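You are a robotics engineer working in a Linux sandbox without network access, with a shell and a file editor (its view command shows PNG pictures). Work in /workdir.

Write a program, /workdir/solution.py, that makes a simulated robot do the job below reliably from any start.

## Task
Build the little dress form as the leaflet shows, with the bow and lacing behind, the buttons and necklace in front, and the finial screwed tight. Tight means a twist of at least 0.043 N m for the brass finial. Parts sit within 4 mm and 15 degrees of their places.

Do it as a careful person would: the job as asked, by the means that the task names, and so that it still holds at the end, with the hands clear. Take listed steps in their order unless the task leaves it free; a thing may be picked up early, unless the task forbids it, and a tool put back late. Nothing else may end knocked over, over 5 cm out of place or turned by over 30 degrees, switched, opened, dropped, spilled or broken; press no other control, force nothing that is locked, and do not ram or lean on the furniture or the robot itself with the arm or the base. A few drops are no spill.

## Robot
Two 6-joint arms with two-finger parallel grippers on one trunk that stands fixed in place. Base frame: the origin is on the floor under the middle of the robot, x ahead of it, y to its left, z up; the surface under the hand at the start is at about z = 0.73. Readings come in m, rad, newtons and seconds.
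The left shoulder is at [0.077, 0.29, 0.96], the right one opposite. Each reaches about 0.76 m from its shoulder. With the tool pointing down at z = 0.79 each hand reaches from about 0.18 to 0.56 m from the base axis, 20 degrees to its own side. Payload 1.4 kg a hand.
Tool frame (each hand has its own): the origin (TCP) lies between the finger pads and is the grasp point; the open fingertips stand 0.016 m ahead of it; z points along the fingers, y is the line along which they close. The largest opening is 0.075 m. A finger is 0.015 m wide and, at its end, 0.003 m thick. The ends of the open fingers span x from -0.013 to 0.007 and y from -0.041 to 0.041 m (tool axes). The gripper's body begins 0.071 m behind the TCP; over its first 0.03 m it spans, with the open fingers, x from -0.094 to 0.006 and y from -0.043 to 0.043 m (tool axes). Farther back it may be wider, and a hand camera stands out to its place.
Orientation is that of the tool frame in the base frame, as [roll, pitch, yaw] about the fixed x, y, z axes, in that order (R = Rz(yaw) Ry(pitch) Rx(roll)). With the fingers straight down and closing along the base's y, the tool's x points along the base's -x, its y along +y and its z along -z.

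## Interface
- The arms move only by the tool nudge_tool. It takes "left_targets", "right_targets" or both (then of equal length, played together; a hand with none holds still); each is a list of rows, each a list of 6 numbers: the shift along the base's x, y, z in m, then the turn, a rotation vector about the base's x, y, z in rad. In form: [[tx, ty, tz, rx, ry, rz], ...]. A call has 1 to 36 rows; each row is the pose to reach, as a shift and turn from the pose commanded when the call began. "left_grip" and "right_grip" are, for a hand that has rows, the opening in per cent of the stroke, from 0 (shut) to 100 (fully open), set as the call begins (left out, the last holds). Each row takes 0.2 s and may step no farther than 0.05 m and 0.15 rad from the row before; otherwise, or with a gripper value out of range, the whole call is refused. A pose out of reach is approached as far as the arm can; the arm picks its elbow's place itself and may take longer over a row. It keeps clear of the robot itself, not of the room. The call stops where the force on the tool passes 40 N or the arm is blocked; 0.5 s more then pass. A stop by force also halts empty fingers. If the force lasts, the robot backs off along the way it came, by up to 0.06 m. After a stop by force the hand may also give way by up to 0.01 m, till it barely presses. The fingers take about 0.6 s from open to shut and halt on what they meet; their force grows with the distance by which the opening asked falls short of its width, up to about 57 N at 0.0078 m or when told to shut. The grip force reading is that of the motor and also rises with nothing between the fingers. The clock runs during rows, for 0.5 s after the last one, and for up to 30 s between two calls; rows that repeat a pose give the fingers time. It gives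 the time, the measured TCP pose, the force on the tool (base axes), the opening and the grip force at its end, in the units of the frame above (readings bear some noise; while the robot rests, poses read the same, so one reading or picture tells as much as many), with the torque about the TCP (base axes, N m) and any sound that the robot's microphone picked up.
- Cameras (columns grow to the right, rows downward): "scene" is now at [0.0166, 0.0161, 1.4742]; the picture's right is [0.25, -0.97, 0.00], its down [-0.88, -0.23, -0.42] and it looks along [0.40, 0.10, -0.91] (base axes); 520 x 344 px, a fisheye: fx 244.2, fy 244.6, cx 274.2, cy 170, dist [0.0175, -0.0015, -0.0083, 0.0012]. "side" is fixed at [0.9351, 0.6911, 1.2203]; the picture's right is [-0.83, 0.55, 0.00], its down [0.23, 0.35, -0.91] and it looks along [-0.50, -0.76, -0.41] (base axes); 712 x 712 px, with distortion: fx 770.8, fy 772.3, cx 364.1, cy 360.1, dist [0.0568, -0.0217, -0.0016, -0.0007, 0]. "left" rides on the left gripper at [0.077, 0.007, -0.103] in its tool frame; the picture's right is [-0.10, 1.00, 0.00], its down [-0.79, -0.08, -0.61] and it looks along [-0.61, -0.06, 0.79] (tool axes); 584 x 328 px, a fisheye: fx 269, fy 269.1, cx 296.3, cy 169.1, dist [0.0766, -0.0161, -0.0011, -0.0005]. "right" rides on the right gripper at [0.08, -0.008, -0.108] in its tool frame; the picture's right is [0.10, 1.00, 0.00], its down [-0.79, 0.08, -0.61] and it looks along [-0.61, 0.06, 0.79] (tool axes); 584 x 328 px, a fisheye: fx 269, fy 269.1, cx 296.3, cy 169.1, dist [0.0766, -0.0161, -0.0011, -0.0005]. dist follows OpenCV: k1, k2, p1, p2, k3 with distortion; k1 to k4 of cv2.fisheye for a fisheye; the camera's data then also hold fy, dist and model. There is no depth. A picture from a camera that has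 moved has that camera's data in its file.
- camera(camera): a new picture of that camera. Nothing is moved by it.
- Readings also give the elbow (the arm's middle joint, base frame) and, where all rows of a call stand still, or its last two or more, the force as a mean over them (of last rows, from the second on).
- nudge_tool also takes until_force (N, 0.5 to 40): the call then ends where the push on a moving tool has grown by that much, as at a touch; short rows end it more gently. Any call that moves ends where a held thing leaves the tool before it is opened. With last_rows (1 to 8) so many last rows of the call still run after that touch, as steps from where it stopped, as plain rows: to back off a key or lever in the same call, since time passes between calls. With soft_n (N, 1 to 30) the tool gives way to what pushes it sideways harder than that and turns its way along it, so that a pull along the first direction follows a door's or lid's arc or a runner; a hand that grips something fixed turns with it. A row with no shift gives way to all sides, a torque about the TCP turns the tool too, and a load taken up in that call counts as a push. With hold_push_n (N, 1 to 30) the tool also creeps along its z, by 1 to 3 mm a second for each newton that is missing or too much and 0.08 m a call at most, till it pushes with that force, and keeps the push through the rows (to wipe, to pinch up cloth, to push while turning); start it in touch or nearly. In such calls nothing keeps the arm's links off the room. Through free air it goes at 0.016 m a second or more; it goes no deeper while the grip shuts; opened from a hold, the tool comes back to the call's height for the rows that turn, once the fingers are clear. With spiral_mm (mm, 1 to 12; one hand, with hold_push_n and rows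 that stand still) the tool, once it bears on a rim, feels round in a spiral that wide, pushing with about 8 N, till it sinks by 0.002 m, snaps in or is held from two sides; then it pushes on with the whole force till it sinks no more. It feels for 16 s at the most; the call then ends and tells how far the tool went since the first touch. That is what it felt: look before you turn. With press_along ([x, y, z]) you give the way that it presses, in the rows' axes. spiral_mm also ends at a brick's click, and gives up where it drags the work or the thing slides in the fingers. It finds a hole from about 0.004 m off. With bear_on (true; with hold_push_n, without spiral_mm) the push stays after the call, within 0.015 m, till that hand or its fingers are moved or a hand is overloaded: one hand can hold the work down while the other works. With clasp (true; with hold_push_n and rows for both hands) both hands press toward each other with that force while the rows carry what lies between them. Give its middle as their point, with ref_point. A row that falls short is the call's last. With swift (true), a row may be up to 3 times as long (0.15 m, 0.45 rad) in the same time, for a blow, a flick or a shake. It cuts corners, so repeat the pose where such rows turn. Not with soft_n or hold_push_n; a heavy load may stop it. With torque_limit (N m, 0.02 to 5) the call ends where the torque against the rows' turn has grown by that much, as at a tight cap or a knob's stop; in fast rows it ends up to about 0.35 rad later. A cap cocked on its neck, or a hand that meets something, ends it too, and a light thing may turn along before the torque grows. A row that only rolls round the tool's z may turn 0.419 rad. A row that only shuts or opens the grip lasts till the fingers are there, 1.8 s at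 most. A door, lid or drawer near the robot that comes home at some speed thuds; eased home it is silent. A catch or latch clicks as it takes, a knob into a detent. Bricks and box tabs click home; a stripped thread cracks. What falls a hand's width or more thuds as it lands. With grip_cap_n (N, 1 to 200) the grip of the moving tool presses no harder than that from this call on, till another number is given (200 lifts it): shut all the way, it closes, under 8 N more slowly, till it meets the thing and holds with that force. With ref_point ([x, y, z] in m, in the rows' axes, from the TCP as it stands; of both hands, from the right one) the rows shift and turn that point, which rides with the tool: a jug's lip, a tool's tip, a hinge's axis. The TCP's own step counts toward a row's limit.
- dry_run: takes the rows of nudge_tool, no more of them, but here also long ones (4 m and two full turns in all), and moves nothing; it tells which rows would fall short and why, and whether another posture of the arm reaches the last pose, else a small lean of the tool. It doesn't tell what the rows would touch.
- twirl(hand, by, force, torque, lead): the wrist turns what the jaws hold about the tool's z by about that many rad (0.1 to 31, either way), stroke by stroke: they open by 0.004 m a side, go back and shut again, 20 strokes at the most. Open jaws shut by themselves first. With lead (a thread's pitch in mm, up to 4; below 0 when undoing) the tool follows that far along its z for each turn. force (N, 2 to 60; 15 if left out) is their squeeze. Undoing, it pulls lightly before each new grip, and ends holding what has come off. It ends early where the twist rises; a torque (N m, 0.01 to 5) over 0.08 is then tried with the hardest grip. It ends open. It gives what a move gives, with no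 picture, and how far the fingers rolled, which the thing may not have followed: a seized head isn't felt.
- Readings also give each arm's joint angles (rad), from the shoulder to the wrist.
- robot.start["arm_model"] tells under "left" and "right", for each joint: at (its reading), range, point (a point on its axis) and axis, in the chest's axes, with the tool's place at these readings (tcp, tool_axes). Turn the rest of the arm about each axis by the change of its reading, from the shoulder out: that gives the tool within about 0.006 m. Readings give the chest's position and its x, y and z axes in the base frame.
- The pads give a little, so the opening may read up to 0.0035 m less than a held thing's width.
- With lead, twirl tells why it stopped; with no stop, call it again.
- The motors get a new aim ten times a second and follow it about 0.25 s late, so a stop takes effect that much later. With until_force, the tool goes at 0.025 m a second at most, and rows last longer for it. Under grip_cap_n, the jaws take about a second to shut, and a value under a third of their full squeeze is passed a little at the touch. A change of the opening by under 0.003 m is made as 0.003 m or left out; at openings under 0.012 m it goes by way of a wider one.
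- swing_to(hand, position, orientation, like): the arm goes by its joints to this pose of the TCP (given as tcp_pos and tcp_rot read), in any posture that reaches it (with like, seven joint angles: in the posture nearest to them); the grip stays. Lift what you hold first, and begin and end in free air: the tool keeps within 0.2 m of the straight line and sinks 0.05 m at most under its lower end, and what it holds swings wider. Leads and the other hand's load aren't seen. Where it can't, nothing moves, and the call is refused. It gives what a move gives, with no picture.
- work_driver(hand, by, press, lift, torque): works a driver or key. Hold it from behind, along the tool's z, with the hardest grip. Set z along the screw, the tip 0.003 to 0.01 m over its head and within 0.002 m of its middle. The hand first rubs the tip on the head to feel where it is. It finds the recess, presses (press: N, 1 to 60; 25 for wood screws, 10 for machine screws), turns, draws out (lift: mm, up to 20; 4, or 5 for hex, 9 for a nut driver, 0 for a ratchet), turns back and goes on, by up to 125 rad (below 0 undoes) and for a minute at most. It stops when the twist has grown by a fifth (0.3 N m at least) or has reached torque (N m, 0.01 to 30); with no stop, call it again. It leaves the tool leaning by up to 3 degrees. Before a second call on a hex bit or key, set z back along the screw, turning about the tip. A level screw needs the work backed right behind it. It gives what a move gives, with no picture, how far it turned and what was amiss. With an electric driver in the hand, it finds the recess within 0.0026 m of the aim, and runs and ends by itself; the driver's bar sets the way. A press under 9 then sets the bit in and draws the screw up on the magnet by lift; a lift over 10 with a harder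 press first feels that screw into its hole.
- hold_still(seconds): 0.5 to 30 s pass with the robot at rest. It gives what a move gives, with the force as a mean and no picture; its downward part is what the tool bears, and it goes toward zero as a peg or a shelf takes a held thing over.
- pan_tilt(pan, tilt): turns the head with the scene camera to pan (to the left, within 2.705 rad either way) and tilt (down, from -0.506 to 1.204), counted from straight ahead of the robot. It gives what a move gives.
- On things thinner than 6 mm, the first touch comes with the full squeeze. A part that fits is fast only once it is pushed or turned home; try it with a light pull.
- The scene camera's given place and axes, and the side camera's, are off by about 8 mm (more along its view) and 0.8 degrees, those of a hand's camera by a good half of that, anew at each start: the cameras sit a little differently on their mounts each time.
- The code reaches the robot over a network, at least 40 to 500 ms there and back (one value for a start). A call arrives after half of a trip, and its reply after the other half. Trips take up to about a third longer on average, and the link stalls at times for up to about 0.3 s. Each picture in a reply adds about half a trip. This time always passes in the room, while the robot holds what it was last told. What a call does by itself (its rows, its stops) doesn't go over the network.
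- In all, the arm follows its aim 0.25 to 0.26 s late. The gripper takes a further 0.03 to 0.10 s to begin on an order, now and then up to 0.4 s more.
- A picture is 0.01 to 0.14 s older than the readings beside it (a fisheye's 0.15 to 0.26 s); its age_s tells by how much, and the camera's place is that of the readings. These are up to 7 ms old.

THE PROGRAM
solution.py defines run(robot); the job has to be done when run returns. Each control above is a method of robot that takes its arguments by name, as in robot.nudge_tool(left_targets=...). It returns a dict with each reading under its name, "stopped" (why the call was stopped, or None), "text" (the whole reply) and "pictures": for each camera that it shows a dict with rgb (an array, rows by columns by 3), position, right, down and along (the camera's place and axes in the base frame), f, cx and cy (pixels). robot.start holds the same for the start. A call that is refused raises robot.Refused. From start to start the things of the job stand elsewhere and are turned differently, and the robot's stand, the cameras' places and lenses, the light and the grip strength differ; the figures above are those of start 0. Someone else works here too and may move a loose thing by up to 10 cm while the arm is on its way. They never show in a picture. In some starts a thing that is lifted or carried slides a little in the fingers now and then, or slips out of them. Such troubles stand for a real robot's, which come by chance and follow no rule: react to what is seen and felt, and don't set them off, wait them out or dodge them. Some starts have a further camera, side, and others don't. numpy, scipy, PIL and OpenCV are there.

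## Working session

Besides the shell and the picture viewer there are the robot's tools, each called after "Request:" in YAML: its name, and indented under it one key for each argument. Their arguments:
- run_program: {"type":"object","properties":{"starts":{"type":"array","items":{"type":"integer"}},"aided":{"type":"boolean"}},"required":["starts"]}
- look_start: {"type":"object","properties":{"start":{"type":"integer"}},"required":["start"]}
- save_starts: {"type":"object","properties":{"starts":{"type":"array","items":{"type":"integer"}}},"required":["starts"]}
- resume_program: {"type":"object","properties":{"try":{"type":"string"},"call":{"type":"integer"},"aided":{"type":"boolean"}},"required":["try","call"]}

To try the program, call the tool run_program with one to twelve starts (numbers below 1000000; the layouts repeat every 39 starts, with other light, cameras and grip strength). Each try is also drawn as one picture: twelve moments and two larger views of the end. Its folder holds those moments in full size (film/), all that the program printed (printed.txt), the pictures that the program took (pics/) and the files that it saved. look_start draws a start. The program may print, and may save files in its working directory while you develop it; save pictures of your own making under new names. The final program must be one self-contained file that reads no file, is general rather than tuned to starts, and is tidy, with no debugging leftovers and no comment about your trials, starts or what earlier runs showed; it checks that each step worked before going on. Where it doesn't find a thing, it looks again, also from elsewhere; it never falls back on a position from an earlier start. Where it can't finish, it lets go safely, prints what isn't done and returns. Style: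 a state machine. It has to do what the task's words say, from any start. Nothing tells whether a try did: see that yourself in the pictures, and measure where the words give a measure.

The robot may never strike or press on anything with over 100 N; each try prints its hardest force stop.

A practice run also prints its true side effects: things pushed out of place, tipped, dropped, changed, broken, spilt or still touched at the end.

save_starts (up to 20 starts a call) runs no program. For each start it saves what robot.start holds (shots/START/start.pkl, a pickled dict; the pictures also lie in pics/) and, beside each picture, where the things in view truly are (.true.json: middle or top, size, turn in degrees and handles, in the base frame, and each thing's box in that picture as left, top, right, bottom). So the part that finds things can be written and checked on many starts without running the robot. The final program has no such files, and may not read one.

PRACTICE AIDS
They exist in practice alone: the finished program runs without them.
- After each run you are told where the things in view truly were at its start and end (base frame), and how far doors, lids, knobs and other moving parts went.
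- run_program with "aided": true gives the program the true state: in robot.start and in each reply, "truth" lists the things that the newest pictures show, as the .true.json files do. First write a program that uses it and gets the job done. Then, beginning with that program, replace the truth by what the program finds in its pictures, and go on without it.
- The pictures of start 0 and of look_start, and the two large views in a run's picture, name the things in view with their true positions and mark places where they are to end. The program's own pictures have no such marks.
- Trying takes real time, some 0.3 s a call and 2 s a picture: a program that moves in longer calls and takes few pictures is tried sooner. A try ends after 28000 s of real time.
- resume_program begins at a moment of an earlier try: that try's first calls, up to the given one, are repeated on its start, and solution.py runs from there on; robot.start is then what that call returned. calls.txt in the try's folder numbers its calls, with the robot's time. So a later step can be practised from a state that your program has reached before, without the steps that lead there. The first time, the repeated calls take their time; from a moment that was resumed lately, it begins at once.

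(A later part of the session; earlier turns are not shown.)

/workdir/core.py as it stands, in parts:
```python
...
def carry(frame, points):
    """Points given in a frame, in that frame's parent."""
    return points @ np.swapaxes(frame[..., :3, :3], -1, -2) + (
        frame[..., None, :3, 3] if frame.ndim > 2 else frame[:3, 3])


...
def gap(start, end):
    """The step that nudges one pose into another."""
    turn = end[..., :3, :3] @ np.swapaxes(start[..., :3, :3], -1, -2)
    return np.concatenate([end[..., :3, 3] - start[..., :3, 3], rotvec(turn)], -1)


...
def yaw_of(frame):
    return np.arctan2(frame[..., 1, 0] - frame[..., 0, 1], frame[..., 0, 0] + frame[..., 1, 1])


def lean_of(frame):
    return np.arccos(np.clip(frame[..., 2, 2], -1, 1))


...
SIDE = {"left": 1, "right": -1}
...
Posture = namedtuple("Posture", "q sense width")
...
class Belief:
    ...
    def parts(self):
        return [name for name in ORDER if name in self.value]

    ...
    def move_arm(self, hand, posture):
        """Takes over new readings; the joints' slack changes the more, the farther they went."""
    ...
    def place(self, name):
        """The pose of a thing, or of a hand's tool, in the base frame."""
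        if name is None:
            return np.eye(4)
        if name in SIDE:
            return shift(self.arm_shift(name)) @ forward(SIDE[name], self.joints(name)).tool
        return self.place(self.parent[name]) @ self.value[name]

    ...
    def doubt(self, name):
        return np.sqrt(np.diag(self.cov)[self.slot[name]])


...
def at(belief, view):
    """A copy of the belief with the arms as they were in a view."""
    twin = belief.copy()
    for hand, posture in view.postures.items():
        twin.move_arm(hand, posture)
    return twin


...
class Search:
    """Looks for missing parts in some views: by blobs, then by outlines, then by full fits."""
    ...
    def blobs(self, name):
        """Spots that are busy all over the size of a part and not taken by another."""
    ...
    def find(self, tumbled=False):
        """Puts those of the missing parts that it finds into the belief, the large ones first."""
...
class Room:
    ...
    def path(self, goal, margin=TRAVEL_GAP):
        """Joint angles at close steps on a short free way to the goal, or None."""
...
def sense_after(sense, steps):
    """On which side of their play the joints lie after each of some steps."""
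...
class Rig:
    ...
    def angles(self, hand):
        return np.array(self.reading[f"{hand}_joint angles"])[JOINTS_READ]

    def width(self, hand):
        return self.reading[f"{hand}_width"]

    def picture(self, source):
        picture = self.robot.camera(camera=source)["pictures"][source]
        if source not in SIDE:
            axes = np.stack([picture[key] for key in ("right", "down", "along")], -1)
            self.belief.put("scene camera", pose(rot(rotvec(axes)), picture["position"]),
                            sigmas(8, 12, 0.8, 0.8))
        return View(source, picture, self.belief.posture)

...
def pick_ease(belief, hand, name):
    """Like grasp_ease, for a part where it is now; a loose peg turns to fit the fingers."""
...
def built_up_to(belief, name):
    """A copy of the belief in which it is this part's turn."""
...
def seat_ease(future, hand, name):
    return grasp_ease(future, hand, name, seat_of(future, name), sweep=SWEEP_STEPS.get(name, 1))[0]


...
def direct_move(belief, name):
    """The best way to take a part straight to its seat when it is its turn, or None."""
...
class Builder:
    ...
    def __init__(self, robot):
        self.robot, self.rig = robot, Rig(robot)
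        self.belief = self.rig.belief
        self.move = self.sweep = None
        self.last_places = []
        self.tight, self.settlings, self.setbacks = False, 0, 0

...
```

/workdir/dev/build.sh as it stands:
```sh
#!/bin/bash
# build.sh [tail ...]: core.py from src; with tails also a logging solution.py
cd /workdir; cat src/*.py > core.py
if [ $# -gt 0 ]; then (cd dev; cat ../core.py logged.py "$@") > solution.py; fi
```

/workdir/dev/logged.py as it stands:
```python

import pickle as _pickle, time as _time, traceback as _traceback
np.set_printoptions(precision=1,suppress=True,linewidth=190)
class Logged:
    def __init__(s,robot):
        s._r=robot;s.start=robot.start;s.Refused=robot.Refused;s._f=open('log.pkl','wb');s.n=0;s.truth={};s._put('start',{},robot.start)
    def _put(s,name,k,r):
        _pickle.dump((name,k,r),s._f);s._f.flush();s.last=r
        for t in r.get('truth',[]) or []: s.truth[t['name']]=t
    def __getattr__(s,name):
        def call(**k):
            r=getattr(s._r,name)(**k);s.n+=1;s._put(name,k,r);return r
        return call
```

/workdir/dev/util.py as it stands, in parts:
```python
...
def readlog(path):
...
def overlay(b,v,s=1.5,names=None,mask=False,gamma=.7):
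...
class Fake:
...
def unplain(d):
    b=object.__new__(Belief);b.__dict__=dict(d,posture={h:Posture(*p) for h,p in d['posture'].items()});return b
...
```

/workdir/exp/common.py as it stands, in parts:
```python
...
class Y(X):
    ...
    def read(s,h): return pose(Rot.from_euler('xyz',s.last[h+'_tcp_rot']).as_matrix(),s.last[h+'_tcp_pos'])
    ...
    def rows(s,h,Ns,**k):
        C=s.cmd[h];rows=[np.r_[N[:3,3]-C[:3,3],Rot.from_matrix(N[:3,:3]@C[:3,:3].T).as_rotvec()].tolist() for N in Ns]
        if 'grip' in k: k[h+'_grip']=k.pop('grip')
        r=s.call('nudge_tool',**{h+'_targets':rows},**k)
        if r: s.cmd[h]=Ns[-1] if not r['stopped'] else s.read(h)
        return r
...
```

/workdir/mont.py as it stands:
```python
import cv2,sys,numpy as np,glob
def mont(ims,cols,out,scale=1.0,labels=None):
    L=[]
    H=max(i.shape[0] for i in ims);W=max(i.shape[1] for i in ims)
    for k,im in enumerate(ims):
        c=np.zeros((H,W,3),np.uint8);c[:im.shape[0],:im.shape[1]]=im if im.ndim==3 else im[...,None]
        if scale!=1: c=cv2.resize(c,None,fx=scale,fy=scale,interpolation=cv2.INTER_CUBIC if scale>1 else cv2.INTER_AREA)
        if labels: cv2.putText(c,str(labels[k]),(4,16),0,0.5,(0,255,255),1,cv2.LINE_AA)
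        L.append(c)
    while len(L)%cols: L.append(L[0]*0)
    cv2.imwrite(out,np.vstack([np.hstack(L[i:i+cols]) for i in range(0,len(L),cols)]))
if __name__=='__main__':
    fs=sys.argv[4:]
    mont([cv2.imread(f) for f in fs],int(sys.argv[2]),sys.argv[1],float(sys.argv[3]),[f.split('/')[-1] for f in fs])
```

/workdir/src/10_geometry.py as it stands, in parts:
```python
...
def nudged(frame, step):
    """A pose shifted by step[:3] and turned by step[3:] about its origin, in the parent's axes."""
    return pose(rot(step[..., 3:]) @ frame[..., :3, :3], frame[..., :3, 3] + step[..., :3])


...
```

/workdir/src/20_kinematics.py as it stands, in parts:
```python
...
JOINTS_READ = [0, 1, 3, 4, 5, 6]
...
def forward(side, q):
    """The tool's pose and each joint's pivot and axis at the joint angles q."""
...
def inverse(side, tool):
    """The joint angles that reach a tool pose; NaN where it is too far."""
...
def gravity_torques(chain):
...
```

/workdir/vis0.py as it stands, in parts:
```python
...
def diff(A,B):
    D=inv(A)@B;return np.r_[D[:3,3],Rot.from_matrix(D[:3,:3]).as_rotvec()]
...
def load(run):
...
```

View /workdir/runs/026_start1/film.png

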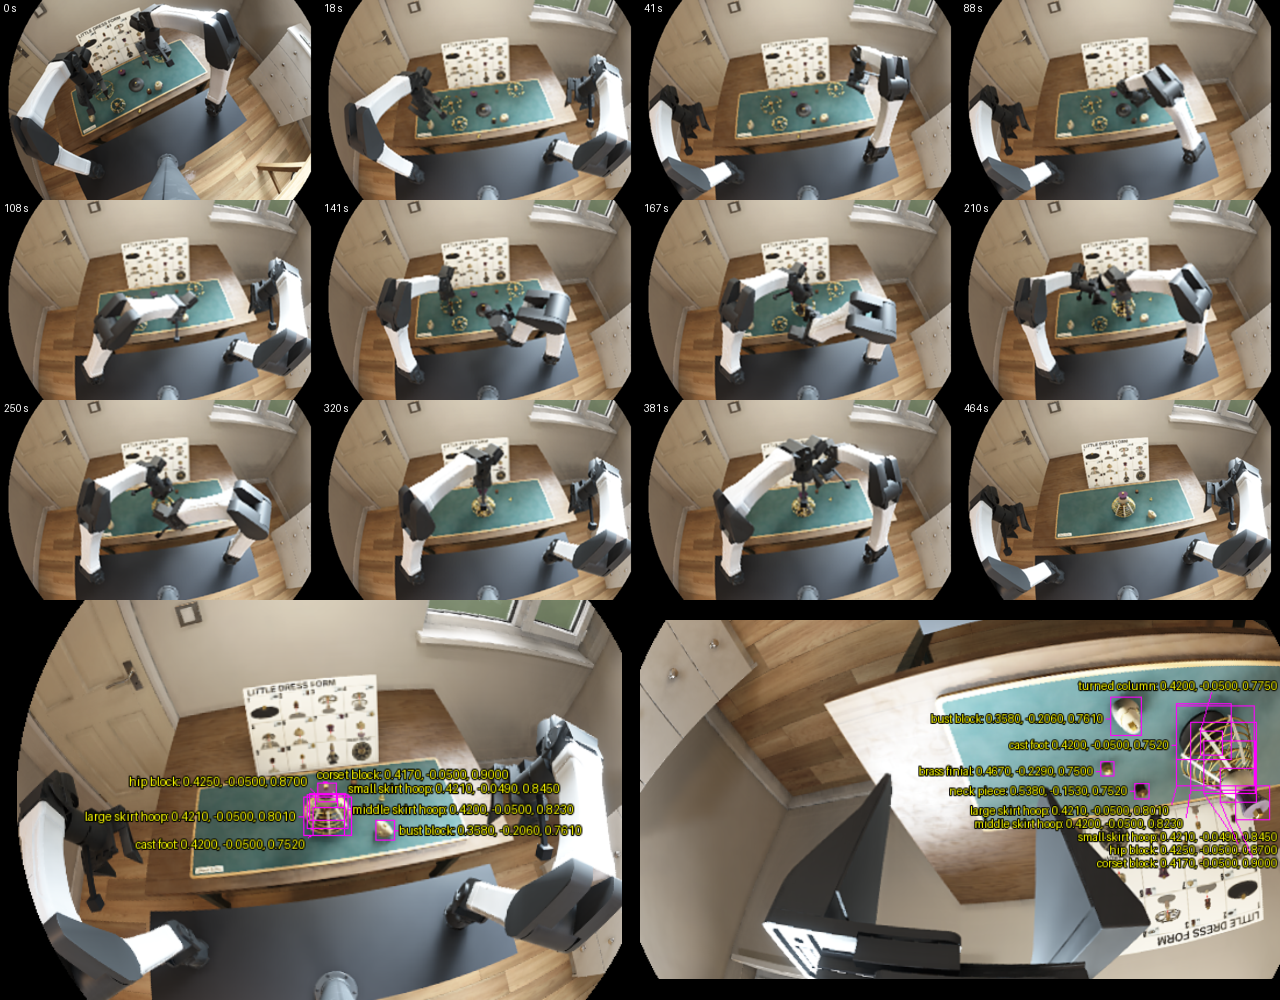

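```bash
cd /workdir; export OMP_NUM_THREADS=1 OPENBLAS_NUM_THREADS=1; bash dev/build.sh; cat > /tmp/a.py <<'E'
import sys; sys.path.insert(0,'/workdir/dev')
from util import *
for n in (237,257):
    s=pickle.load(open(f'/workdir/runs/026_start1/snap_{n:04d}.pkl','rb'));b=unplain(s['belief'])
    for p in b.parts():
        F=b.place(p);print(n,p,b.parent[p],F[:3,3]*1000,round(yaw_of(F)*57.3),round(lean_of(F)*57.3,1),b.doubt(p)*np.r_[[1000]*3,[57.3]*3])
    for name in ('bust','neck','finial'):
        print(name,direct_move(b,name) and direct_move(b,name).ease,[ (pick_ease(built_up_to(b,name),h,name)[0].max(),seat_ease(built_up_to(b,name),h,name).max()) for h in SIDE])
E
python /tmp/a.py; sed -n 195,216p runs/026_start1/notes.txt | cut -c1-200; grep -n "glide" runs/026_start1/notes.txt | cut -c1-100
```

```text
237 foot board [429.72 -51.94 739.29] -91 0.1 [0.16 0.11 0.06 0.05 0.05 1.04]
237 column foot [430.1  -52.01 755.01] -92 0.5 [0.12 0.1  0.06 0.16 0.18 1.53]
237 large hoop column [430.73 -51.86 784.96] -91 0.1 [0.11 0.1  0.06 0.16 0.17 1.36]
237 middle hoop large hoop [430.27 -52.02 807.04] -91 0.2 [0.07 0.08 0.04 0.09 0.09 0.11]
237 small hoop middle hoop [430.86 -51.64 828.63] -91 0.2 [0.08 0.08 0.05 0.11 0.1  0.14]
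237 hip small hoop [431.07 -51.65 850.27] -92 0.7 [0.09 0.08 0.06 0.14 0.13 0.35]
237 corset hip [430.68 -51.56 878.2 ] -91 0.0 [0.1  0.1  0.08 0.16 0.15 0.44]
237 bust board [ 373.31 -216.75  739.02] -145 0.1 [0.37 0.3  0.19 0.18 0.19 0.56]
237 neck board [ 547.3  -154.28  738.36] -90 0.2 [0.12 0.08 0.06 0.08 0.08 0.  ]
237 finial board [ 477.25 -230.49  739.19] 108 0.0 [0.15 0.1  0.09 0.17 0.17 0.  ]
bust 0.9983560086082899 [(np.float64(0.9816033267005202), np.float64(0.9811570309312931)), (np.float64(0.9992247377759461), np.float64(0.9991305968168984))]
neck 0.9028154356459284 [(np.float64(0.0), np.float64(0.9422071192798409)), (np.float64(0.9991322031547543), np.float64(0.9422071192798409))]
finial 0.7873943433586833 [(np.float64(0.0), np.float64(0.8216938226406815)), (np.float64(0.9991858401850303), np.float64(0.8870997667717385))]
257 foot board [429.67 -52.05 739.33] -91 0.1 [0.15 0.09 0.06 0.05 0.05 1.04]
257 column foot [430.02 -52.13 755.03] -92 0.5 [0.11 0.1  0.06 0.15 0.17 1.53]
257 large hoop column [430.61 -51.88 784.97] -91 0.1 [0.1  0.09 0.05 0.15 0.17 1.36]
257 middle hoop large hoop [430.18 -52.03 807.06] -91 0.1 [0.06 0.07 0.04 0.08 0.08 0.09]
257 small hoop middle hoop [430.77 -51.67 828.67] -91 0.2 [0.07 0.07 0.05 0.1  0.1  0.12]
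257 hip small hoop [430.96 -51.69 850.33] -92 0.7 [0.08 0.08 0.06 0.13 0.13 0.34]
257 corset hip [430.58 -51.57 878.25] -91 0.0 [0.1  0.09 0.07 0.15 0.15 0.43]
257 bust board [480.6  -77.72 738.91] -2 0.1 [0.42 0.45 0.15 0.1  0.1  1.45]
257 neck board [ 547.27 -154.34  738.37] -90 0.2 [0.12 0.08 0.06 0.08 0.08 0.  ]
257 finial board [ 477.26 -230.6   739.2 ] 108 0.1 [0.14 0.09 0.08 0.17 0.17 0.  ]
bust None [(np.float64(0.0), np.float64(0.9811570309312931)), (np.float64(0.0), np.float64(0.9991305968168984))]
neck 0.9035747222287636 [(np.float64(0.0), np.float64(0.9422071192798409)), (np.float64(0.9991228691568753), np.float64(0.9422071192798409))]
finial 0.787724251501311 [(np.float64(0.0), np.float64(0.8216938226406815)), (np.float64(0.9992324775377391), np.float64(0.8870997667717385))]
[179 t316 c49] STATE fit 
[180 t320 c49] travel l off [-0.1 -0.   0.4 -0.3 -0.2  0. ]
[181 t324 c49] travel r off [ 0.1 -0.1  0.   0.4  0.2 -0. ]
[181 t324 c49] watch True
[182 t324 c49] look l boa:0.97/0.94/113 lar:0.75/0.49/54 sma:0.83/0.60/77 hip:0.94/0.60/112 cor:0.96/0.66/106 || foo(9.8,-2.3,0.7|-1|0/0) sma(9.7,-2.4,0.1|0|0/0) hip(10.9,-1.8,-0.1|-2|1/0) cor(10.4,-1
[183 t324 c50] look r rig:0.96/0.88/109 boa:0.87/0.74/99 sma:0.80/0.59/240 hip:0.89/0.59/106 cor:0.87/0.59/78 || foo(9.7,-2.3,0.7|-1|0/0) sma(9.8,-2.5,0.1|0|0/0) hip(10.9,-1.9,-0.2|-2|1/0) cor(10.7,-1
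[184 t327 c50] glide l miss [-0.9  1.3 -1. ] [ 0.4  0.2 -0.2]
[185 t327 c50] look l boa:1.00/0.96/118 lar:0.67/0.45/100 sma:0.83/0.61/150 hip:0.89/0.60/95 cor:0.97/0.63/108 || foo(9.7,-2.3,0.7|-1|0/0) sma(9.7,-2.5,0.1|0|0/0) hip(10.9,-1.9,-0.2|-2|0/0) cor(10.9,-
[186 t327 c50] look r rig:0.96/0.89/109 boa:0.87/0.75/99 sma:0.80/0.59/240 hip:0.87/0.65/103 cor:0.85/0.56/79 || foo(9.7,-2.3,0.7|-1|0/0) sma(9.8,-2.6,0.1|0|0/0) hip(10.9,-1.9,-0.2|-1|1/0) cor(10.5,-2
[187 t329 c50] glide l miss [-0.4  0.   0.8] [-0.   0.1 -0.1]
[188 t329 c50] look l boa:1.00/0.96/116 lar:0.64/0.44/79 sma:0.86/0.63/133 hip:0.89/0.59/103 cor:0.97/0.65/107 || foo(9.6,-2.3,0.7|-1|0/0) sma(9.8,-2.6,0.1|0|0/0) hip(10.9,-1.9,-0.2|-1|0/0) cor(10.8,-
[189 t329 c51] look r rig:0.96/0.88/109 boa:0.87/0.75/99 sma:0.80/0.59/241 hip:0.87/0.64/106 cor:0.86/0.62/80 || foo(9.6,-2.3,0.7|-1|0/0) sma(9.8,-2.6,0.1|0|0/0) hip(11.0,-1.9,-0.2|-1|0/0) cor(11.1,-2
[190 t332 c51] glide l miss [-0.8  0.5 -1.3] [0.1 0.2 0. ]
[191 t334 c51] glide l miss [-0.4  0.1  0.4] [-0.1  0.1  0. ]
[192 t335 c51] grip l 28 -> 28.1
[193 t337 c51] glide l miss [ 0.1  0.  -0.4] [-0.  -0.1 -0.1]
[194 t337 c51] look l lef:0.99/0.88/107 boa:0.99/0.96/107 sma:0.81/0.56/67 hip:0.92/0.70/73 cor:0.95/0.69/120 || foo(9.5,-2.4,0.7|-1|0/0) sma(9.4,-2.6,0.1|-1|0/0) hip(10.5,-1.8,-0.2|-1|1/0) cor(10.5,-
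[195 t337 c51] look r rig:0.96/0.88/109 boa:0.88/0.76/98 sma:0.80/0.59/241 hip:0.86/0.70/76 cor:0.87/0.63/91 || foo(9.5,-2.5,0.7|-1|0/0) sma(9.7,-2.7,0.1|-0|0/0) hip(10.8,-1.9,-0.2|-1|1/0) cor(10.8,-1
[195 t337 c51] STATE decide 
[195 t337 c51] STATE fetch bust left ease 0.53 tilt 35 skew 0 seat
[196 t343 c51] travel l off [ 0.2  0.2 -0.2  0.2  0.4  0.2]
[197 t343 c51] look l lef:0.97/0.86/107 boa:0.85/0.67/115 lar:0.73/0.43/42 bus:0.89/0.72/115 || foo(9.5,-2.5,0.7|-1|0/0) hip(10.8,-1.9,-0.2|-1|0/0) cor(10.8,-1.7,-0.2|1|0/0) bus(8.5,-2.8,1.1|1|0/0)
23:[31 t78 c23] glide r miss [-0.1  0.9  1.1] [0.1 0.1 0.2]
25:[33 t80 c23] glide r miss [ 0.1  1.4 -0.1] [0.2 0.1 0.2]
28:[36 t83 c23] glide r miss [ 0.6  1.6 -0.4] [ 0.2 -0.1  0.1]
33:[40 t90 c23] glide r miss [-0.2 -0.3  0.7] [-0.3 -0.1 -0.2]
35:[42 t92 c23] glide r miss [ 0.3  0.9 -0. ] [ 0.1  0.  -0.2]
37:[44 t95 c23] glide r miss [0.3 0.2 0.1] [ 0.1 -0.2  0. ]
44:[49 t108 c24] glide l miss [-0.2 -0.1  1. ] [0.2 0.1 0.3]
46:[51 t110 c25] glide l miss [-1.1 -0.1  0.6] [ 0.3  0.1 -0.2]
49:[54 t113 c25] glide l miss [-0.2  0.4 -2.2] [0.1 0.  0. ]
57:[60 t128 c28] glide l miss [-0.6  0.5  0.6] [ 0.2  0.  -0.1]
60:[63 t131 c28] glide l miss [-0.1 -0.3  0.9] [ 0.1 -0.2 -0.1]
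61:[64 t132 c28] glide l miss [-0.4 -0.1  1. ] [ 0.1 -0.2 -0.1]
63:[66 t136 c28] glide l miss [ 0.1 -0.4 -1. ] [ 0.1  0.1 -0.1]
70:[71 t144 c29] glide l miss [0.  0.1 0.9] [-0.2  0.1 -0. ]
72:[73 t146 c29] glide l miss [ 0.6 -0.2  1.5] [-0.2  0.  -0. ]
75:[76 t149 c29] glide l miss [-0.5 -0.2 -1.9] [ 0.   0.1 -0.1]
84:[83 t167 c31] glide l miss [-0.7  1.6 -0.7] [ 0.4 -0.   0.1]
87:[86 t169 c32] glide l miss [-0.   0.8 -0.2] [ 0.2 -0.1  0.1]
90:[89 t171 c32] glide l miss [0.9 0.  0.5] [ 0.1 -0.2 -0.1]
93:[92 t174 c32] glide l miss [-0.5  0.1  1.4] [ 0.1  0.2 -0.1]
94:[93 t175 c32] glide l miss [-0.1 -0.2  0.8] [ 0.   0.1 -0.1]
96:[95 t179 c32] glide l miss [-0.2  0.2 -1.5] [0.1 0.1 0. ]
103:[100 t188 c34] glide r miss [-0.2 -0.3  0.6] [-0.1  0.  -0.2]
105:[102 t190 c35] glide r miss [ 0.6 -0.3  0.8] [-0.2  0.1 -0.1]
108:[105 t193 c35] glide r miss [ 0.   0.  -1.7] [-0.   0.2 -0. ]
117:[112 t210 c35] glide r miss [ 0.1 -0.4  1. ] [ 0.   0.1 -0.3]
120:[115 t213 c36] glide r miss [-0.2 -0.2  0.7] [ 0.1  0.  -0.3]
121:[116 t214 c36] glide r miss [-0.2 -0.6  1.2] [ 0.1  0.  -0.3]
123:[118 t218 c36] glide r miss [ 0.4 -0.6 -0.6] [-0.1  0.1 -0.1]
131:[124 t228 c37] glide l miss [0.1 0.1 0.3] [ 0.1  0.1 -0. ]
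133:[126 t230 c37] glide l miss [ 0.1 -0.1  0.8] [0.1 0.2 0.1]
136:[129 t233 c37] glide l miss [-0.4  0.  -0.8] [ 0.   0.2 -0. ]
144:[135 t245 c39] glide l miss [-0.5  0.5 -1.5] [ 0.2 -0.1 -0. ]
147:[138 t248 c39] glide l miss [-0.1  0.  -0.7] [ 0.1 -0.3 -0.2]
150:[141 t250 c40] glide l miss [ 0.3  0.6 -0.8] [ 0.  -0.2 -0.1]
151:[142 t252 c40] glide l miss [ 0.5  0.3 -0. ] [-0.1 -0.3 -0.1]
153:[144 t255 c40] glide l miss [ 0.3 -0.2 -1. ] [ 0.   0.  -0.1]
161:[150 t266 c41] glide r miss [0.2 0.1 1. ] [-0.1 -0.1  0.2]
163:[152 t268 c41] glide r miss [-0.3  0.2  0.2] [ 0.1 -0.   0.2]
166:[155 t271 c41] glide r miss [ 0.8  0.4 -1.2] [0.3 0.1 0. ]
174:[161 t290 c47] glide r miss [ 0.4 -0.1  0.7] [ 0.2 -0.1 -0.1]
177:[164 t293 c47] glide r miss [ 0.7 -0.1  1.7] [-0.2  0.2 -0.1]
178:[165 t295 c47] glide r miss [ 0.3 -0.3  0.4] [-0.3  0.3 -0.1]
180:[167 t298 c47] glide r miss [ 1.3  0.1 -1.7] [ 0.2 -0.3 -0.1]
188:[173 t311 c48] glide l miss [-0.6 -0.4  0.6] [0.1 0.2 0.1]
190:[175 t313 c48] glide l miss [-0.9  0.1 -0.5] [ 0.2  0.3 -0.3]
193:[178 t316 c49] glide l miss [-0.9  0.6 -3.1] [0.2 0.3 0. ]
201:[184 t327 c50] glide l miss [-0.9  1.3 -1. ] [ 0.4  0.2 -0.2]
204:[187 t329 c50] glide l miss [-0.4  0.   0.8] [-0.   0.1 -0.1]
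207:[190 t332 c51] glide l miss [-0.8  0.5 -1.3] [0.1 0.2 0. ]
208:[191 t334 c51] glide l miss [-0.4  0.1  0.4] [-0.1  0.1  0. ]
210:[193 t337 c51] glide l miss [ 0.1  0.  -0.4] [-0.  -0.1 -0.1]
217:[198 t346 c51] glide l miss [-0.3  0.4 -0. ] [ 0.2  0.1 -0. ]
219:[200 t347 c52] glide l miss [0.6 0.  1.2] [ 0.2 -0.1  0. ]
222:[203 t351 c52] glide l miss [-0.4 -0.  -0.9] [-0.   0.2 -0. ]
231:[210 t367 c53] glide l miss [-1.   0.7 -1. ] [ 0.3  0.6 -0.1]
234:[213 t369 c53] glide l miss [-0.9  0.6 -2.5] [ 0.3  0.4 -0.2]
237:[216 t371 c54] glide l miss [-0.8  0.8 -2.6] [ 0.2  0.4 -0.1]
240:[219 t373 c54] glide l miss [-0.8  0.7 -2.5] [ 0.2  0.5 -0. ]
243:[222 t376 c55] glide l miss [-0.8  0.7 -2.4] [ 0.2  0.5 -0. ]
246:[225 t378 c55] glide l miss [-0.9  0.6 -2.2] [0.2 0.5 0. ]
250:[228 t381 c55] glide l miss [-0.5  0.7 -0.4] [-0.1 -0.1  0. ]
256:[232 t391 c56] glide l miss [-0.1 -0.1  0.8] [-0.1 -0.3  0. ]
258:[234 t393 c56] glide l miss [-0.1 -1.1  1.6] [-0.2 -0.  -0.1]
260:[236 t396 c56] glide l miss [-0.  -0.6 -1.8] [-0.3 -0.  -0.1]
267:[241 t409 c57] glide r miss [0.5 0.7 0.2] [ 0.2 -0.1 -0.1]
269:[243 t410 c57] glide r miss [0.3 0.6 0.6] [ 0.2 -0.1 -0.2]
272:[246 t414 c57] STATE recover the right arm stopped: stopped in row 5 (right hand): the held thin
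```

```bash
cd /workdir; export OMP_NUM_THREADS=1 OPENBLAS_NUM_THREADS=1; cat > /tmp/a.py <<'E'
import sys; sys.path.insert(0,'/workdir/dev')
from util import *
L=readlog('/workdir/runs/026_start1/log.pkl')
s=pickle.load(open(f'/workdir/runs/026_start1/snap_0247.pkl','rb'));b=unplain(s['belief'])
f=Fake(L[0][2]);rig=Rig(f);rig.belief=b;V=[]
for name,k,r in L[248:258]:
    if 't' in r:
        rig.reading=r
        for h in SIDE:
            q=rig.angles(h);b.move_arm(h,Posture(q,sense_after(b.posture[h].sense,[q-b.posture[h].q])[-1],rig.width(h)))
    if name=='camera':
        f.start=r;V.append(rig.picture(k['camera']))
print(len(V),s['last_places'])
S=Search(b,V)
print([carry(S.board,np.r_[x,0])[:2]*1000 for x in S.blobs('bust')])
S.find()
for g in S.log: print(g.name,round(g.score,2),(S.board@g.frame)[:3,3]*1000,yaw_of(S.board@g.frame)*57.3)
ims=[overlay(at(b,v),v,1.1) for v in V]
im=np.vstack([np.hstack(ims[:2]),np.hstack(ims[2:])])
bz=cv2.resize(cv2.cvtColor((S.busy*255).astype(np.uint8),cv2.COLOR_GRAY2BGR),(im.shape[1],400))
cv2.imwrite('/tmp/a.png',np.vstack([im,bz]))
E
python /tmp/a.py
```

```text
4 [array([ 0.37, -0.22,  0.78])]
[array([489.03,  -1.89]), array([ 230.13, -247.05]), array([ 365.95, -206.44]), array([511.09, -13.79]), array([466.98,  10.01]), array([497.46, -97.85]), array([503.2 , -37.83]), array([ 477.54, -113.94]), array([505.36, -73.82]), array([228.8 ,  50.95]), array([442.95,  17.9 ]), array([523.45, -93.74]), array([ 389.91, -198.34]), array([535.05,  -5.69]), array([529.17, -31.71]), array([510.97,  12.21]), array([ 344.  , -218.54]), array([ 453.57, -122.05])]
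bust 0.55 [481.12 -78.9  738.92] -3.7387548002782096
bust 0.52 [498.06 -32.88 738.96] -86.52383536059742
bust 0.45 [493.05 -22.21 738.91] -76.30827931249831
bust 0.44 [495.79 -82.83 738.9 ] -86.571788787566
bust 0.5 [499.38 -82.52 738.95] -87.25086656909687
bust 0.5 [497.26 -19.75 738.93] 67.1838785375753
bust 0.42 [483.1  -78.25 738.96] -177.7727035535387
bust 0.53 [497.13 -32.57 738.94] 88.7656057281524
bust 0.48 [493.11 -22.8  738.95] 116.78940152586449
bust 0.49 [494.2  -82.97 738.91] 77.94670700973523
bust 0.47 [494.59 -82.25 738.91] 80.41069275060386
bust 0.4 [493.32 -21.41 738.95] -119.15788549740446
```

View /tmp/a.png

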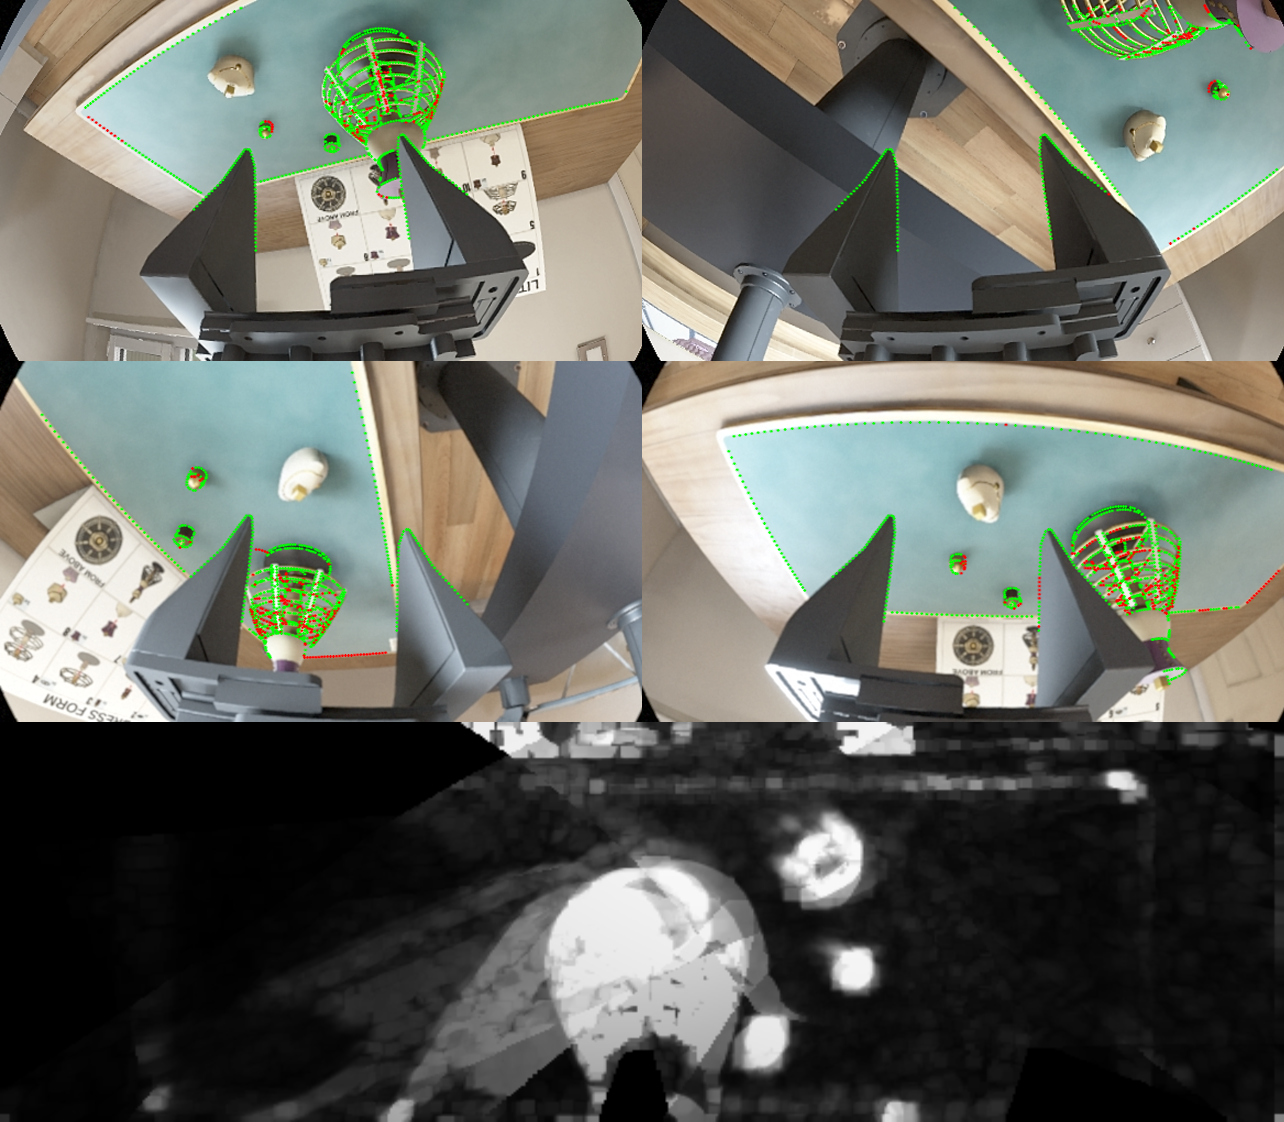

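```bash
cd /workdir; export OMP_NUM_THREADS=1 OPENBLAS_NUM_THREADS=1; cat src/10_geometry.py | sed -n 1,112p | grep -n "^def \|^[A-Z]" ; cat src/20_kinematics.py; cat > /tmp/a.py <<'E'
import sys; sys.path.insert(0,'/workdir/dev')
from util import *
L=readlog('/workdir/runs/026_start1/log.pkl')
for h,side in SIDE.items():
    q0=np.array(L[0][2][h+'_joint angles'])[JOINTS_READ];cmd=forward(side,q0).tool;qc=q0;X=[];Y=[];sense=np.zeros(6);rows=[]
    for i,(name,k,r) in enumerate(L):
        if name=='nudge_tool' and h+'_targets' in k:
            if r['stopped']: break
            T=nudged(cmd,np.array(k[h+'_targets']));Q=inverse(side,T);cmd=T[-1]
            st=np.diff(np.vstack([qc,Q]),axis=0);qc=Q[-1]
            sense=sense_after(sense,st)[-1]
            q=np.array(r[h+'_joint angles'])[JOINTS_READ]
            rows.append((i,q-qc,sense,gravity_torques(forward(side,q)),q))
    E=np.array([r[1] for r in rows])*57.3;S=np.array([r[2] for r in rows]);G=np.array([r[3] for r in rows])
    for j in range(6):
        A=np.c_[np.ones(len(E)),S[:,j],G[:,j]];c=np.linalg.lstsq(A,E[:,j],rcond=None)[0]
        print(h,j,'sd',E[:,j].std().round(2),'coef',c.round(3),'res',(E[:,j]-A@c).std().round(3),'diff res',np.diff(E[:,j]-A@c).std().round(3))
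E
python /tmp/a.py
```

```text
3:The program keeps one Gaussian belief over the errors of both arms and the poses of the
5:A planner picks hand, grasp and path on that belief, and a state machine (class Builder)
19:MM = 0.001
20:DEG = np.pi / 180
21:UP = np.array([0.0, 0.0, 1.0])
28:def rot(vector):
33:def rotvec(matrix):
37:def pose(turn=np.eye(3), place=(0.0, 0.0, 0.0)):
44:def spin(angle, axis=UP):
49:def shift(vector):
53:def invert(frame):
58:def carry(frame, points):
64:def nudged(frame, step):
69:def gap(start, end):
75:def length(vector):
79:def unit(vector):
83:def dot(a, b):
87:def skew(v):
91:def wrap(angle, period=2 * np.pi):
95:def yaw_of(frame):
99:def lean_of(frame):
103:def grid(*axes):
108:def tool_turn(heading, tilt):
# ---------------------------------------------------------------------------------------
# The arms' kinematics and bulk.
# ---------------------------------------------------------------------------------------

SIDE = {"left": 1, "right": -1}
OTHER = {"left": "right", "right": "left"}
JOINTS_READ = [0, 1, 3, 4, 5, 6]
JOINT_LOW = np.array([-1.9, -1.3, 0.42, -1.536, 0.035, -2.059])
JOINT_HIGH = np.array([1.9, 2.059, 2.95, 1.536, 3.107, 2.059])
UPPER_ARM, FOREARM, FOREARM_BEND = 0.264, np.hypot(0.245, 0.06), np.arctan2(0.06, 0.245)
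SHOULDER_OUT, WRIST_LINK = 0.02, 0.074
WRIST_IN_TOOL = np.array([-0.044, 0.0, -0.1663])
LINK_WEIGHTS = 9.81 * np.array([0.0, 1.47, 0.98, 0.47, 0.4, 0.7])
STROKE = 0.075

Chain = namedtuple("Chain", "tool pivots axes")


def arm_base(side):
    return np.array([0.06, 0.3 * side, 0.96])


def forward(side, q):
    """The tool's pose and each joint's pivot and axis at the joint angles q."""
    cos, sin = np.cos, np.sin
    q1, q2, q3, q4, q5, q6 = np.moveaxis(np.asarray(q, float)[..., None], -2, 0)
    out = np.concatenate([cos(q1), -side * sin(q1), 0 * q1], -1)
    across = np.concatenate([side * sin(q1), cos(q1), 0 * q1], -1)
    shoulder = arm_base(side) + SHOULDER_OUT * out
    elbow = shoulder + UPPER_ARM * (sin(q2) * out + cos(q2) * UP)
    slope = q2 + q3 - FOREARM_BEND
    knuckle = elbow + FOREARM * (sin(slope) * out + cos(slope) * UP)
    pitch = q2 + q3 + q4
    link, hinge = sin(pitch) * out + cos(pitch) * UP, cos(pitch) * out - sin(pitch) * UP
    wrist = knuckle + WRIST_LINK * link
    z = sin(q5) * link - side * cos(q5) * across
    flank = sin(q5) * across + side * cos(q5) * link
    x, y = cos(q6) * hinge - side * sin(q6) * flank, cos(q6) * flank + side * sin(q6) * hinge
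    turn = np.stack([x, y, z], -1)
    pivots = np.stack([arm_base(side) + 0 * out, shoulder, elbow, knuckle, wrist, wrist], -2)
    axes = np.stack([-side * UP + 0 * out, across, across, across, -side * hinge, -side * z], -2)
    return Chain(pose(turn, wrist - turn @ WRIST_IN_TOOL), pivots, axes)


def inverse(side, tool):
    """The joint angles that reach a tool pose; NaN where it is too far."""
    x, z = tool[..., :3, 0], tool[..., :3, 2]
    wrist = tool[..., :3, 3] + tool[..., :3, :3] @ WRIST_IN_TOOL - arm_base(side)
    out = unit(wrist * [1, 1, 0])
    across = np.cross(UP, out)
    sideways = dot(z, across)
    link = unit(z - sideways[..., None] * across)
    knuckle = wrist - WRIST_LINK * link
    reach, height = dot(knuckle, out) - SHOULDER_OUT, knuckle[..., 2]
    fold = (reach**2 + height**2 - UPPER_ARM**2 - FOREARM**2) / (2 * UPPER_ARM * FOREARM)
    fold = np.where(abs(fold) < 1, np.arccos(np.clip(fold, -1, 1)), np.nan)
    q2 = np.arctan2(reach, height) - np.arctan2(FOREARM * np.sin(fold),
                                                UPPER_ARM + FOREARM * np.cos(fold))
    q3 = fold + FOREARM_BEND
    pitch = np.arctan2(dot(link, out), link[..., 2]) % (2 * np.pi)
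    hinge = np.cross(across, link)
    roll = np.arctan2(dot(x, np.cross(z, hinge)), dot(x, hinge))
    return np.stack([-side * np.arctan2(out[..., 1], out[..., 0]), q2, q3, pitch - q2 - q3,
                     np.pi / 2 + side * np.arcsin(np.clip(sideways, -1, 1)), -side * roll], -1)


def joint_room(q):
    """How far the nearest joint is from the end of its range; below zero out of reach."""
    return np.nan_to_num(np.minimum(q - JOINT_LOW, JOINT_HIGH - q).min(-1), nan=-1.0)


def gravity_torques(chain):
    pivots, ahead = chain.pivots, chain.tool[..., None, :3, 2]
    centres = np.concatenate([(pivots[..., :4, :] + pivots[..., 1:5, :]) / 2,
                              pivots[..., 4:, :] + [[0.02], [0.08]] * ahead], -2)
    moments = np.flip(np.cumsum(np.flip(centres * LINK_WEIGHTS[:, None], -2), -2), -2)
    borne = np.cumsum(LINK_WEIGHTS[::-1])[::-1]
    return dot(chain.axes, np.cross(moments - pivots * borne[:, None], -UP))


def camera_mount(side):
    along, right = np.array([-0.6095, -0.0595 * side, 0.7905]), np.array([-0.0975 * side, 0.9953, 0])
    turn = rot(rotvec(np.stack([right, np.cross(along, right), along], -1)))
    return pose(turn, [0.0798, 0.0078 * side, -0.108])


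# Balls (x, y, z, radius in mm, tool frame) that fill a shut finger and the rest of the hand.
FINGER_BALLS = MM * np.array([
    (4.5, 1.5, 14.5, 1.5), (-3, 1.5, 14.5, 1.5), (4, 2.2, 6, 2.5), (-10, 2.2, 6, 2.5),
    (3, 3, -4, 4), (-8, 3, -4, 4), (-18, 3, -4, 4), (1, 4.5, -16, 6), (-13, 4.5, -16, 6),
    (-27, 4.5, -16, 6), (-2, 8, -30, 10), (-21, 8, -30, 10), (-39, 8, -30, 10),
    (-5, 12, -45, 14), (-30, 12, -45, 14), (-55, 12, -45, 14),
    (-7, 13, -63, 16), (-32, 13, -63, 16), (-57, 13, -63, 16), (-80, 13, -63, 16)])
HAND_BALLS = MM * np.array(
    [(x, y, -84, 21) for x in (-8, -44, -80) for y in (-33, 0, 33)]
    + [(-44, 0, -112, 35), (-44, 0, -142, 36), (-44, 0, -172, 42), (-82, 0, -106, 21),
       (5, 0, -118, 11), (26, 0, -116, 11), (47, 0, -114, 11), (66, 0, -112, 14),
       (84, 0, -112, 25)])


def hand_balls(width):
    finger = FINGER_BALLS + [0, width / 2, 0, 0]
    return np.vstack([finger, finger * [1, -1, 1, 1], HAND_BALLS])


def arm_balls(side, q, riders):
    """Centres and radii of balls round the arm's links and of those that ride on its tool."""
    chain = forward(side, q)
    _, shoulder, elbow, knuckle, wrist, _ = np.moveaxis(chain.pivots, -2, 0)
    hinge = side * chain.axes[..., 4, :]
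    crook = elbow + 0.06 * np.cross(unit(knuckle - elbow), chain.axes[..., 2, :])
    links = [wrist + 0.052 * hinge, knuckle + 0.03 * hinge, knuckle, elbow]
    links += [crook + share * (knuckle - crook) for share in (0.1, 0.35, 0.6, 0.8)]
    links += [shoulder + share * (elbow - shoulder) for share in (0.5, 0.75)]
    radii = np.r_[riders[:, 3], 0.042, 0.04, 0.045, 0.055, [0.046] * 6]
    return np.concatenate([carry(chain.tool, riders[:, :3]), np.stack(links, -2)], -2), radii


left 0 sd 0.11 coef [-0.04 -0.07  0.  ] res 0.089 diff res 0.115
left 1 sd 0.2 coef [ 0.03 -0.13 -0.  ] res 0.159 diff res 0.199
left 2 sd 0.33 coef [-0.55 -0.09  0.1 ] res 0.308 diff res 0.379
left 3 sd 0.33 coef [-0.01 -0.19  0.2 ] res 0.267 diff res 0.32
left 4 sd 0.21 coef [-0.01 -0.16  0.08] res 0.153 diff res 0.172
left 5 sd 0.16 coef [-0.08 -0.14  0.  ] res 0.114 diff res 0.151
right 0 sd 0.11 coef [-0.01 -0.02  0.  ] res 0.108 diff res 0.132
right 1 sd 0.17 coef [ 0.01 -0.03 -0.01] res 0.17 diff res 0.232
right 2 sd 0.28 coef [-0.29 -0.05  0.07] res 0.269 diff res 0.348
right 3 sd 0.31 coef [-0.04 -0.2   0.01] res 0.241 diff res 0.352
right 4 sd 0.2 coef [-0.02 -0.15 -0.09] res 0.137 diff res 0.158
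right 5 sd 0.21 coef [ 0.02 -0.16  0.  ] res 0.156 diff res 0.196
```

```bash
cd /workdir; export OMP_NUM_THREADS=1 OPENBLAS_NUM_THREADS=1; cat > /tmp/a.py <<'E'
import sys,re; sys.path.insert(0,'/workdir/dev')
from util import *
L=readlog('/workdir/runs/026_start1/log.pkl')
gl={int(m[1]) for m in re.finditer(r'\[(\d+) t\d+ c\d+\] glide',open('/workdir/runs/026_start1/notes.txt').read())}
for h,side in SIDE.items():
    q0=np.array(L[0][2][h+'_joint angles'])[JOINTS_READ];cmd=forward(side,q0).tool;qc=q0;X=[];Y=[];sense=np.zeros(6);rows=[]
    for i,(name,k,r) in enumerate(L):
        if name=='nudge_tool' and h+'_targets' in k:
            if r['stopped']: break
            T=nudged(cmd,np.array(k[h+'_targets']));Q=inverse(side,T);cmd=T[-1]
            st=np.diff(np.vstack([qc,Q]),axis=0);d=Q[-1]-qc;qc=Q[-1]
            sense=sense_after(sense,st*.7)[-1]
            q=np.array(r[h+'_joint angles'])[JOINTS_READ]
            if i in gl:
                rows.append((i,q-qc,sense,gravity_torques(forward(side,q)),q))
                if h=='left' and i>120: print(i,(d*57.3).round(1),((q-qc)*57.3).round(2),gap(cmd,forward(side,q).tool)[:3]*1000)
    E=np.array([r[1] for r in rows])*57.3;S=np.array([r[2] for r in rows]);G=np.array([r[3] for r in rows])
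    for j in range(6):
        A=np.c_[np.ones(len(E)),S[:,j],G[:,j]];c=np.linalg.lstsq(A,E[:,j],rcond=None)[0]
        print(h,j,'sd',E[:,j].std().round(2),'coef',c.round(3),'res',(E[:,j]-A@c).std().round(3),'diff res',np.diff(E[:,j]-A@c).std().round(3))
E
python /tmp/a.py
```

```text
124 [ 0.2  4.2  2.2 -6.6  0.1  0.4] [-0.09 -0.02 -0.21  0.39 -0.08 -0.21] [0.3  0.34 0.54]
126 [-0.   2.5  0.9 -3.4 -0.  -0. ] [-0.09 -0.08 -0.31  0.61 -0.08 -0.08] [0.32 0.23 1.  ]
129 [ 0.  -6.9 -3.  10.   0.1 -0. ] [-0.16  0.14 -0.08  0.16 -0.25 -0.17] [-0.1   0.48 -0.55]
135 [-0.2  0.9  4.6 -5.5 -0.5  0.3] [ 0.03 -0.21  0.48 -0.15  0.33 -0.13] [-0.51  1.38 -0.86]
138 [-0.2  0.  -0.2  0.2 -0.   0. ] [ 0.01 -0.22  0.38 -0.19  0.24 -0.28] [ 0.11  0.91 -0.17]
141 [-0.1  0.4  1.4 -1.8 -0.1  0. ] [-0.07 -0.2   0.37 -0.14  0.15 -0.28] [ 0.24  1.32 -0.23]
142 [ 0.   0.2  0.8 -1.1  0.  -0. ] [-0.04 -0.28  0.35 -0.17  0.15 -0.28] [0.29 0.98 0.52]
144 [-0.  -1.6 -6.7  8.   0.1 -0.1] [-0.04  0.1  -0.12  0.18  0.08 -0.18] [ 0.29  0.58 -0.44]
173 [-0.3  2.   2.5 -4.4 -0.9 -1.5] [ 0.09 -0.04 -0.4   0.54  0.23  0.05] [-0.11 -0.22  1.84]
175 [ 0.1  1.2  1.1 -2.3  0.2  0.4] [ 0.03  0.02 -0.32  0.53  0.02 -0.3 ] [-0.42  0.23  0.85]
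178 [ 0.  -2.9 -4.4  7.4 -0.2 -0.2] [ 0.01  0.18  0.05  0.03  0.19 -0.08] [-0.37  0.82 -1.96]
184 [-0.  -0.9  7.  -6.3 -0.1  0.2] [-0.03  0.2  -0.3   0.55  0.17 -0.24] [-0.26  1.55 -0.52]
187 [-0.  -0.2  0.2 -0.3  0.1 -0.2] [-0.04  0.1  -0.45  0.42  0.   -0.15] [0.26 0.41 1.2 ]
190 [-0.  -0.2  2.2 -2.  -0.  -0. ] [-0.04  0.09  0.01  0.15  0.    0.01] [-0.22  0.77 -0.92]
191 [ 0.  -0.   1.3 -1.2 -0.   0. ] [-0.05 -0.02 -0.16  0.18  0.01  0.01] [0.22 0.35 0.8 ]
193 [ -0.    1.2 -11.1  10.   -0.1   0.1] [-0.02 -0.    0.02 -0.11  0.14 -0.16] [0.69 0.3  0.08]
198 [-0.1  3.4  2.6 -6.2  0.   0.4] [ 0.04  0.07 -0.24  0.24  0.26  0.07] [0.27 0.56 0.16]
200 [-0.   2.2  0.9 -3.   0.  -0.2] [ 0.19 -0.2  -0.21  0.14  0.25  0.25] [ 1.07 -0.14  1.34]
203 [ 0.  -5.6 -3.3  9.  -0.2 -0.1] [ 0.02  0.26 -0.19  0.11  0.09  0.05] [ 0.1   0.17 -0.72]
210 [ 0.3 -2.4  9.9 -7.9  0.9  0.4] [-0.17  0.41 -0.78  0.95 -0.44 -0.25] [-0.46  1.14 -0.46]
213 [ 0.1 -0.1  0.2 -0.1  0.3  0. ] [-0.13  0.1   0.15  0.1  -0.32 -0.27] [-0.41  0.98 -2.05]
216 [ 0.  -0.1  0.1 -0.1  0.  -0.1] [-0.17  0.16  0.08  0.21 -0.37 -0.18] [-0.35  1.25 -2.29]
219 [ 0.  0.  0. -0.  0. -0.] [-0.19  0.16  0.04  0.24 -0.41 -0.15] [-0.33  1.21 -2.1 ]
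222 [-0.  -0.   0.1 -0.1  0.  -0.1] [-0.19  0.19 -0.06  0.31 -0.42 -0.1 ] [-0.31  1.09 -1.89]
225 [-0.  -0.   0.1 -0.1 -0.  -0.1] [-0.17  0.21 -0.14  0.38 -0.39 -0.03] [-0.34  1.   -1.66]
228 [ -0.1   3.4 -14.7  11.8  -0.2   0.1] [-0.12 -0.65  1.12 -0.69 -0.15 -0.14] [-0.09  1.11  0.06]
232 [ 0.   3.1  1.2 -3.9 -0.3  0.3] [ 0.03 -0.27  0.4  -0.06  0.37 -0.11] [0.22 1.39 0.42]
234 [-0.   0.9 -0.1 -0.8 -0.1  0.1] [-0.1  -0.05 -0.22  0.41 -0.05 -0.11] [0.72 0.77 1.13]
236 [ 0.  -2.8 -4.4  6.9 -0.1 -0.1] [-0.12  0.03  0.43 -0.39 -0.1  -0.1 ] [ 0.65  1.03 -2.23]
left 0 sd 0.09 coef [-0.03 -0.08  0.  ] res 0.067 diff res 0.085
left 1 sd 0.21 coef [ 0.2  -0.16 -0.02] res 0.137 diff res 0.18
left 2 sd 0.35 coef [-0.81 -0.1   0.16] res 0.329 diff res 0.394
left 3 sd 0.34 coef [ 0.06 -0.19  0.04] res 0.299 diff res 0.324
left 4 sd 0.24 coef [ 0.01 -0.18  0.15] res 0.15 diff res 0.141
left 5 sd 0.13 coef [-0.09 -0.1  -0.  ] res 0.107 diff res 0.114
right 0 sd 0.07 coef [-0.02  0.01  0.  ] res 0.072 diff res 0.091
right 1 sd 0.18 coef [-0.05 -0.03 -0.  ] res 0.179 diff res 0.285
right 2 sd 0.34 coef [-0.42 -0.07  0.1 ] res 0.329 diff res 0.502
right 3 sd 0.39 coef [-0.08 -0.28  0.05] res 0.298 diff res 0.457
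right 4 sd 0.17 coef [-0.01 -0.12 -0.05] res 0.129 diff res 0.162
right 5 sd 0.2 coef [ 0.05 -0.18  0.  ] res 0.154 diff res 0.161
```

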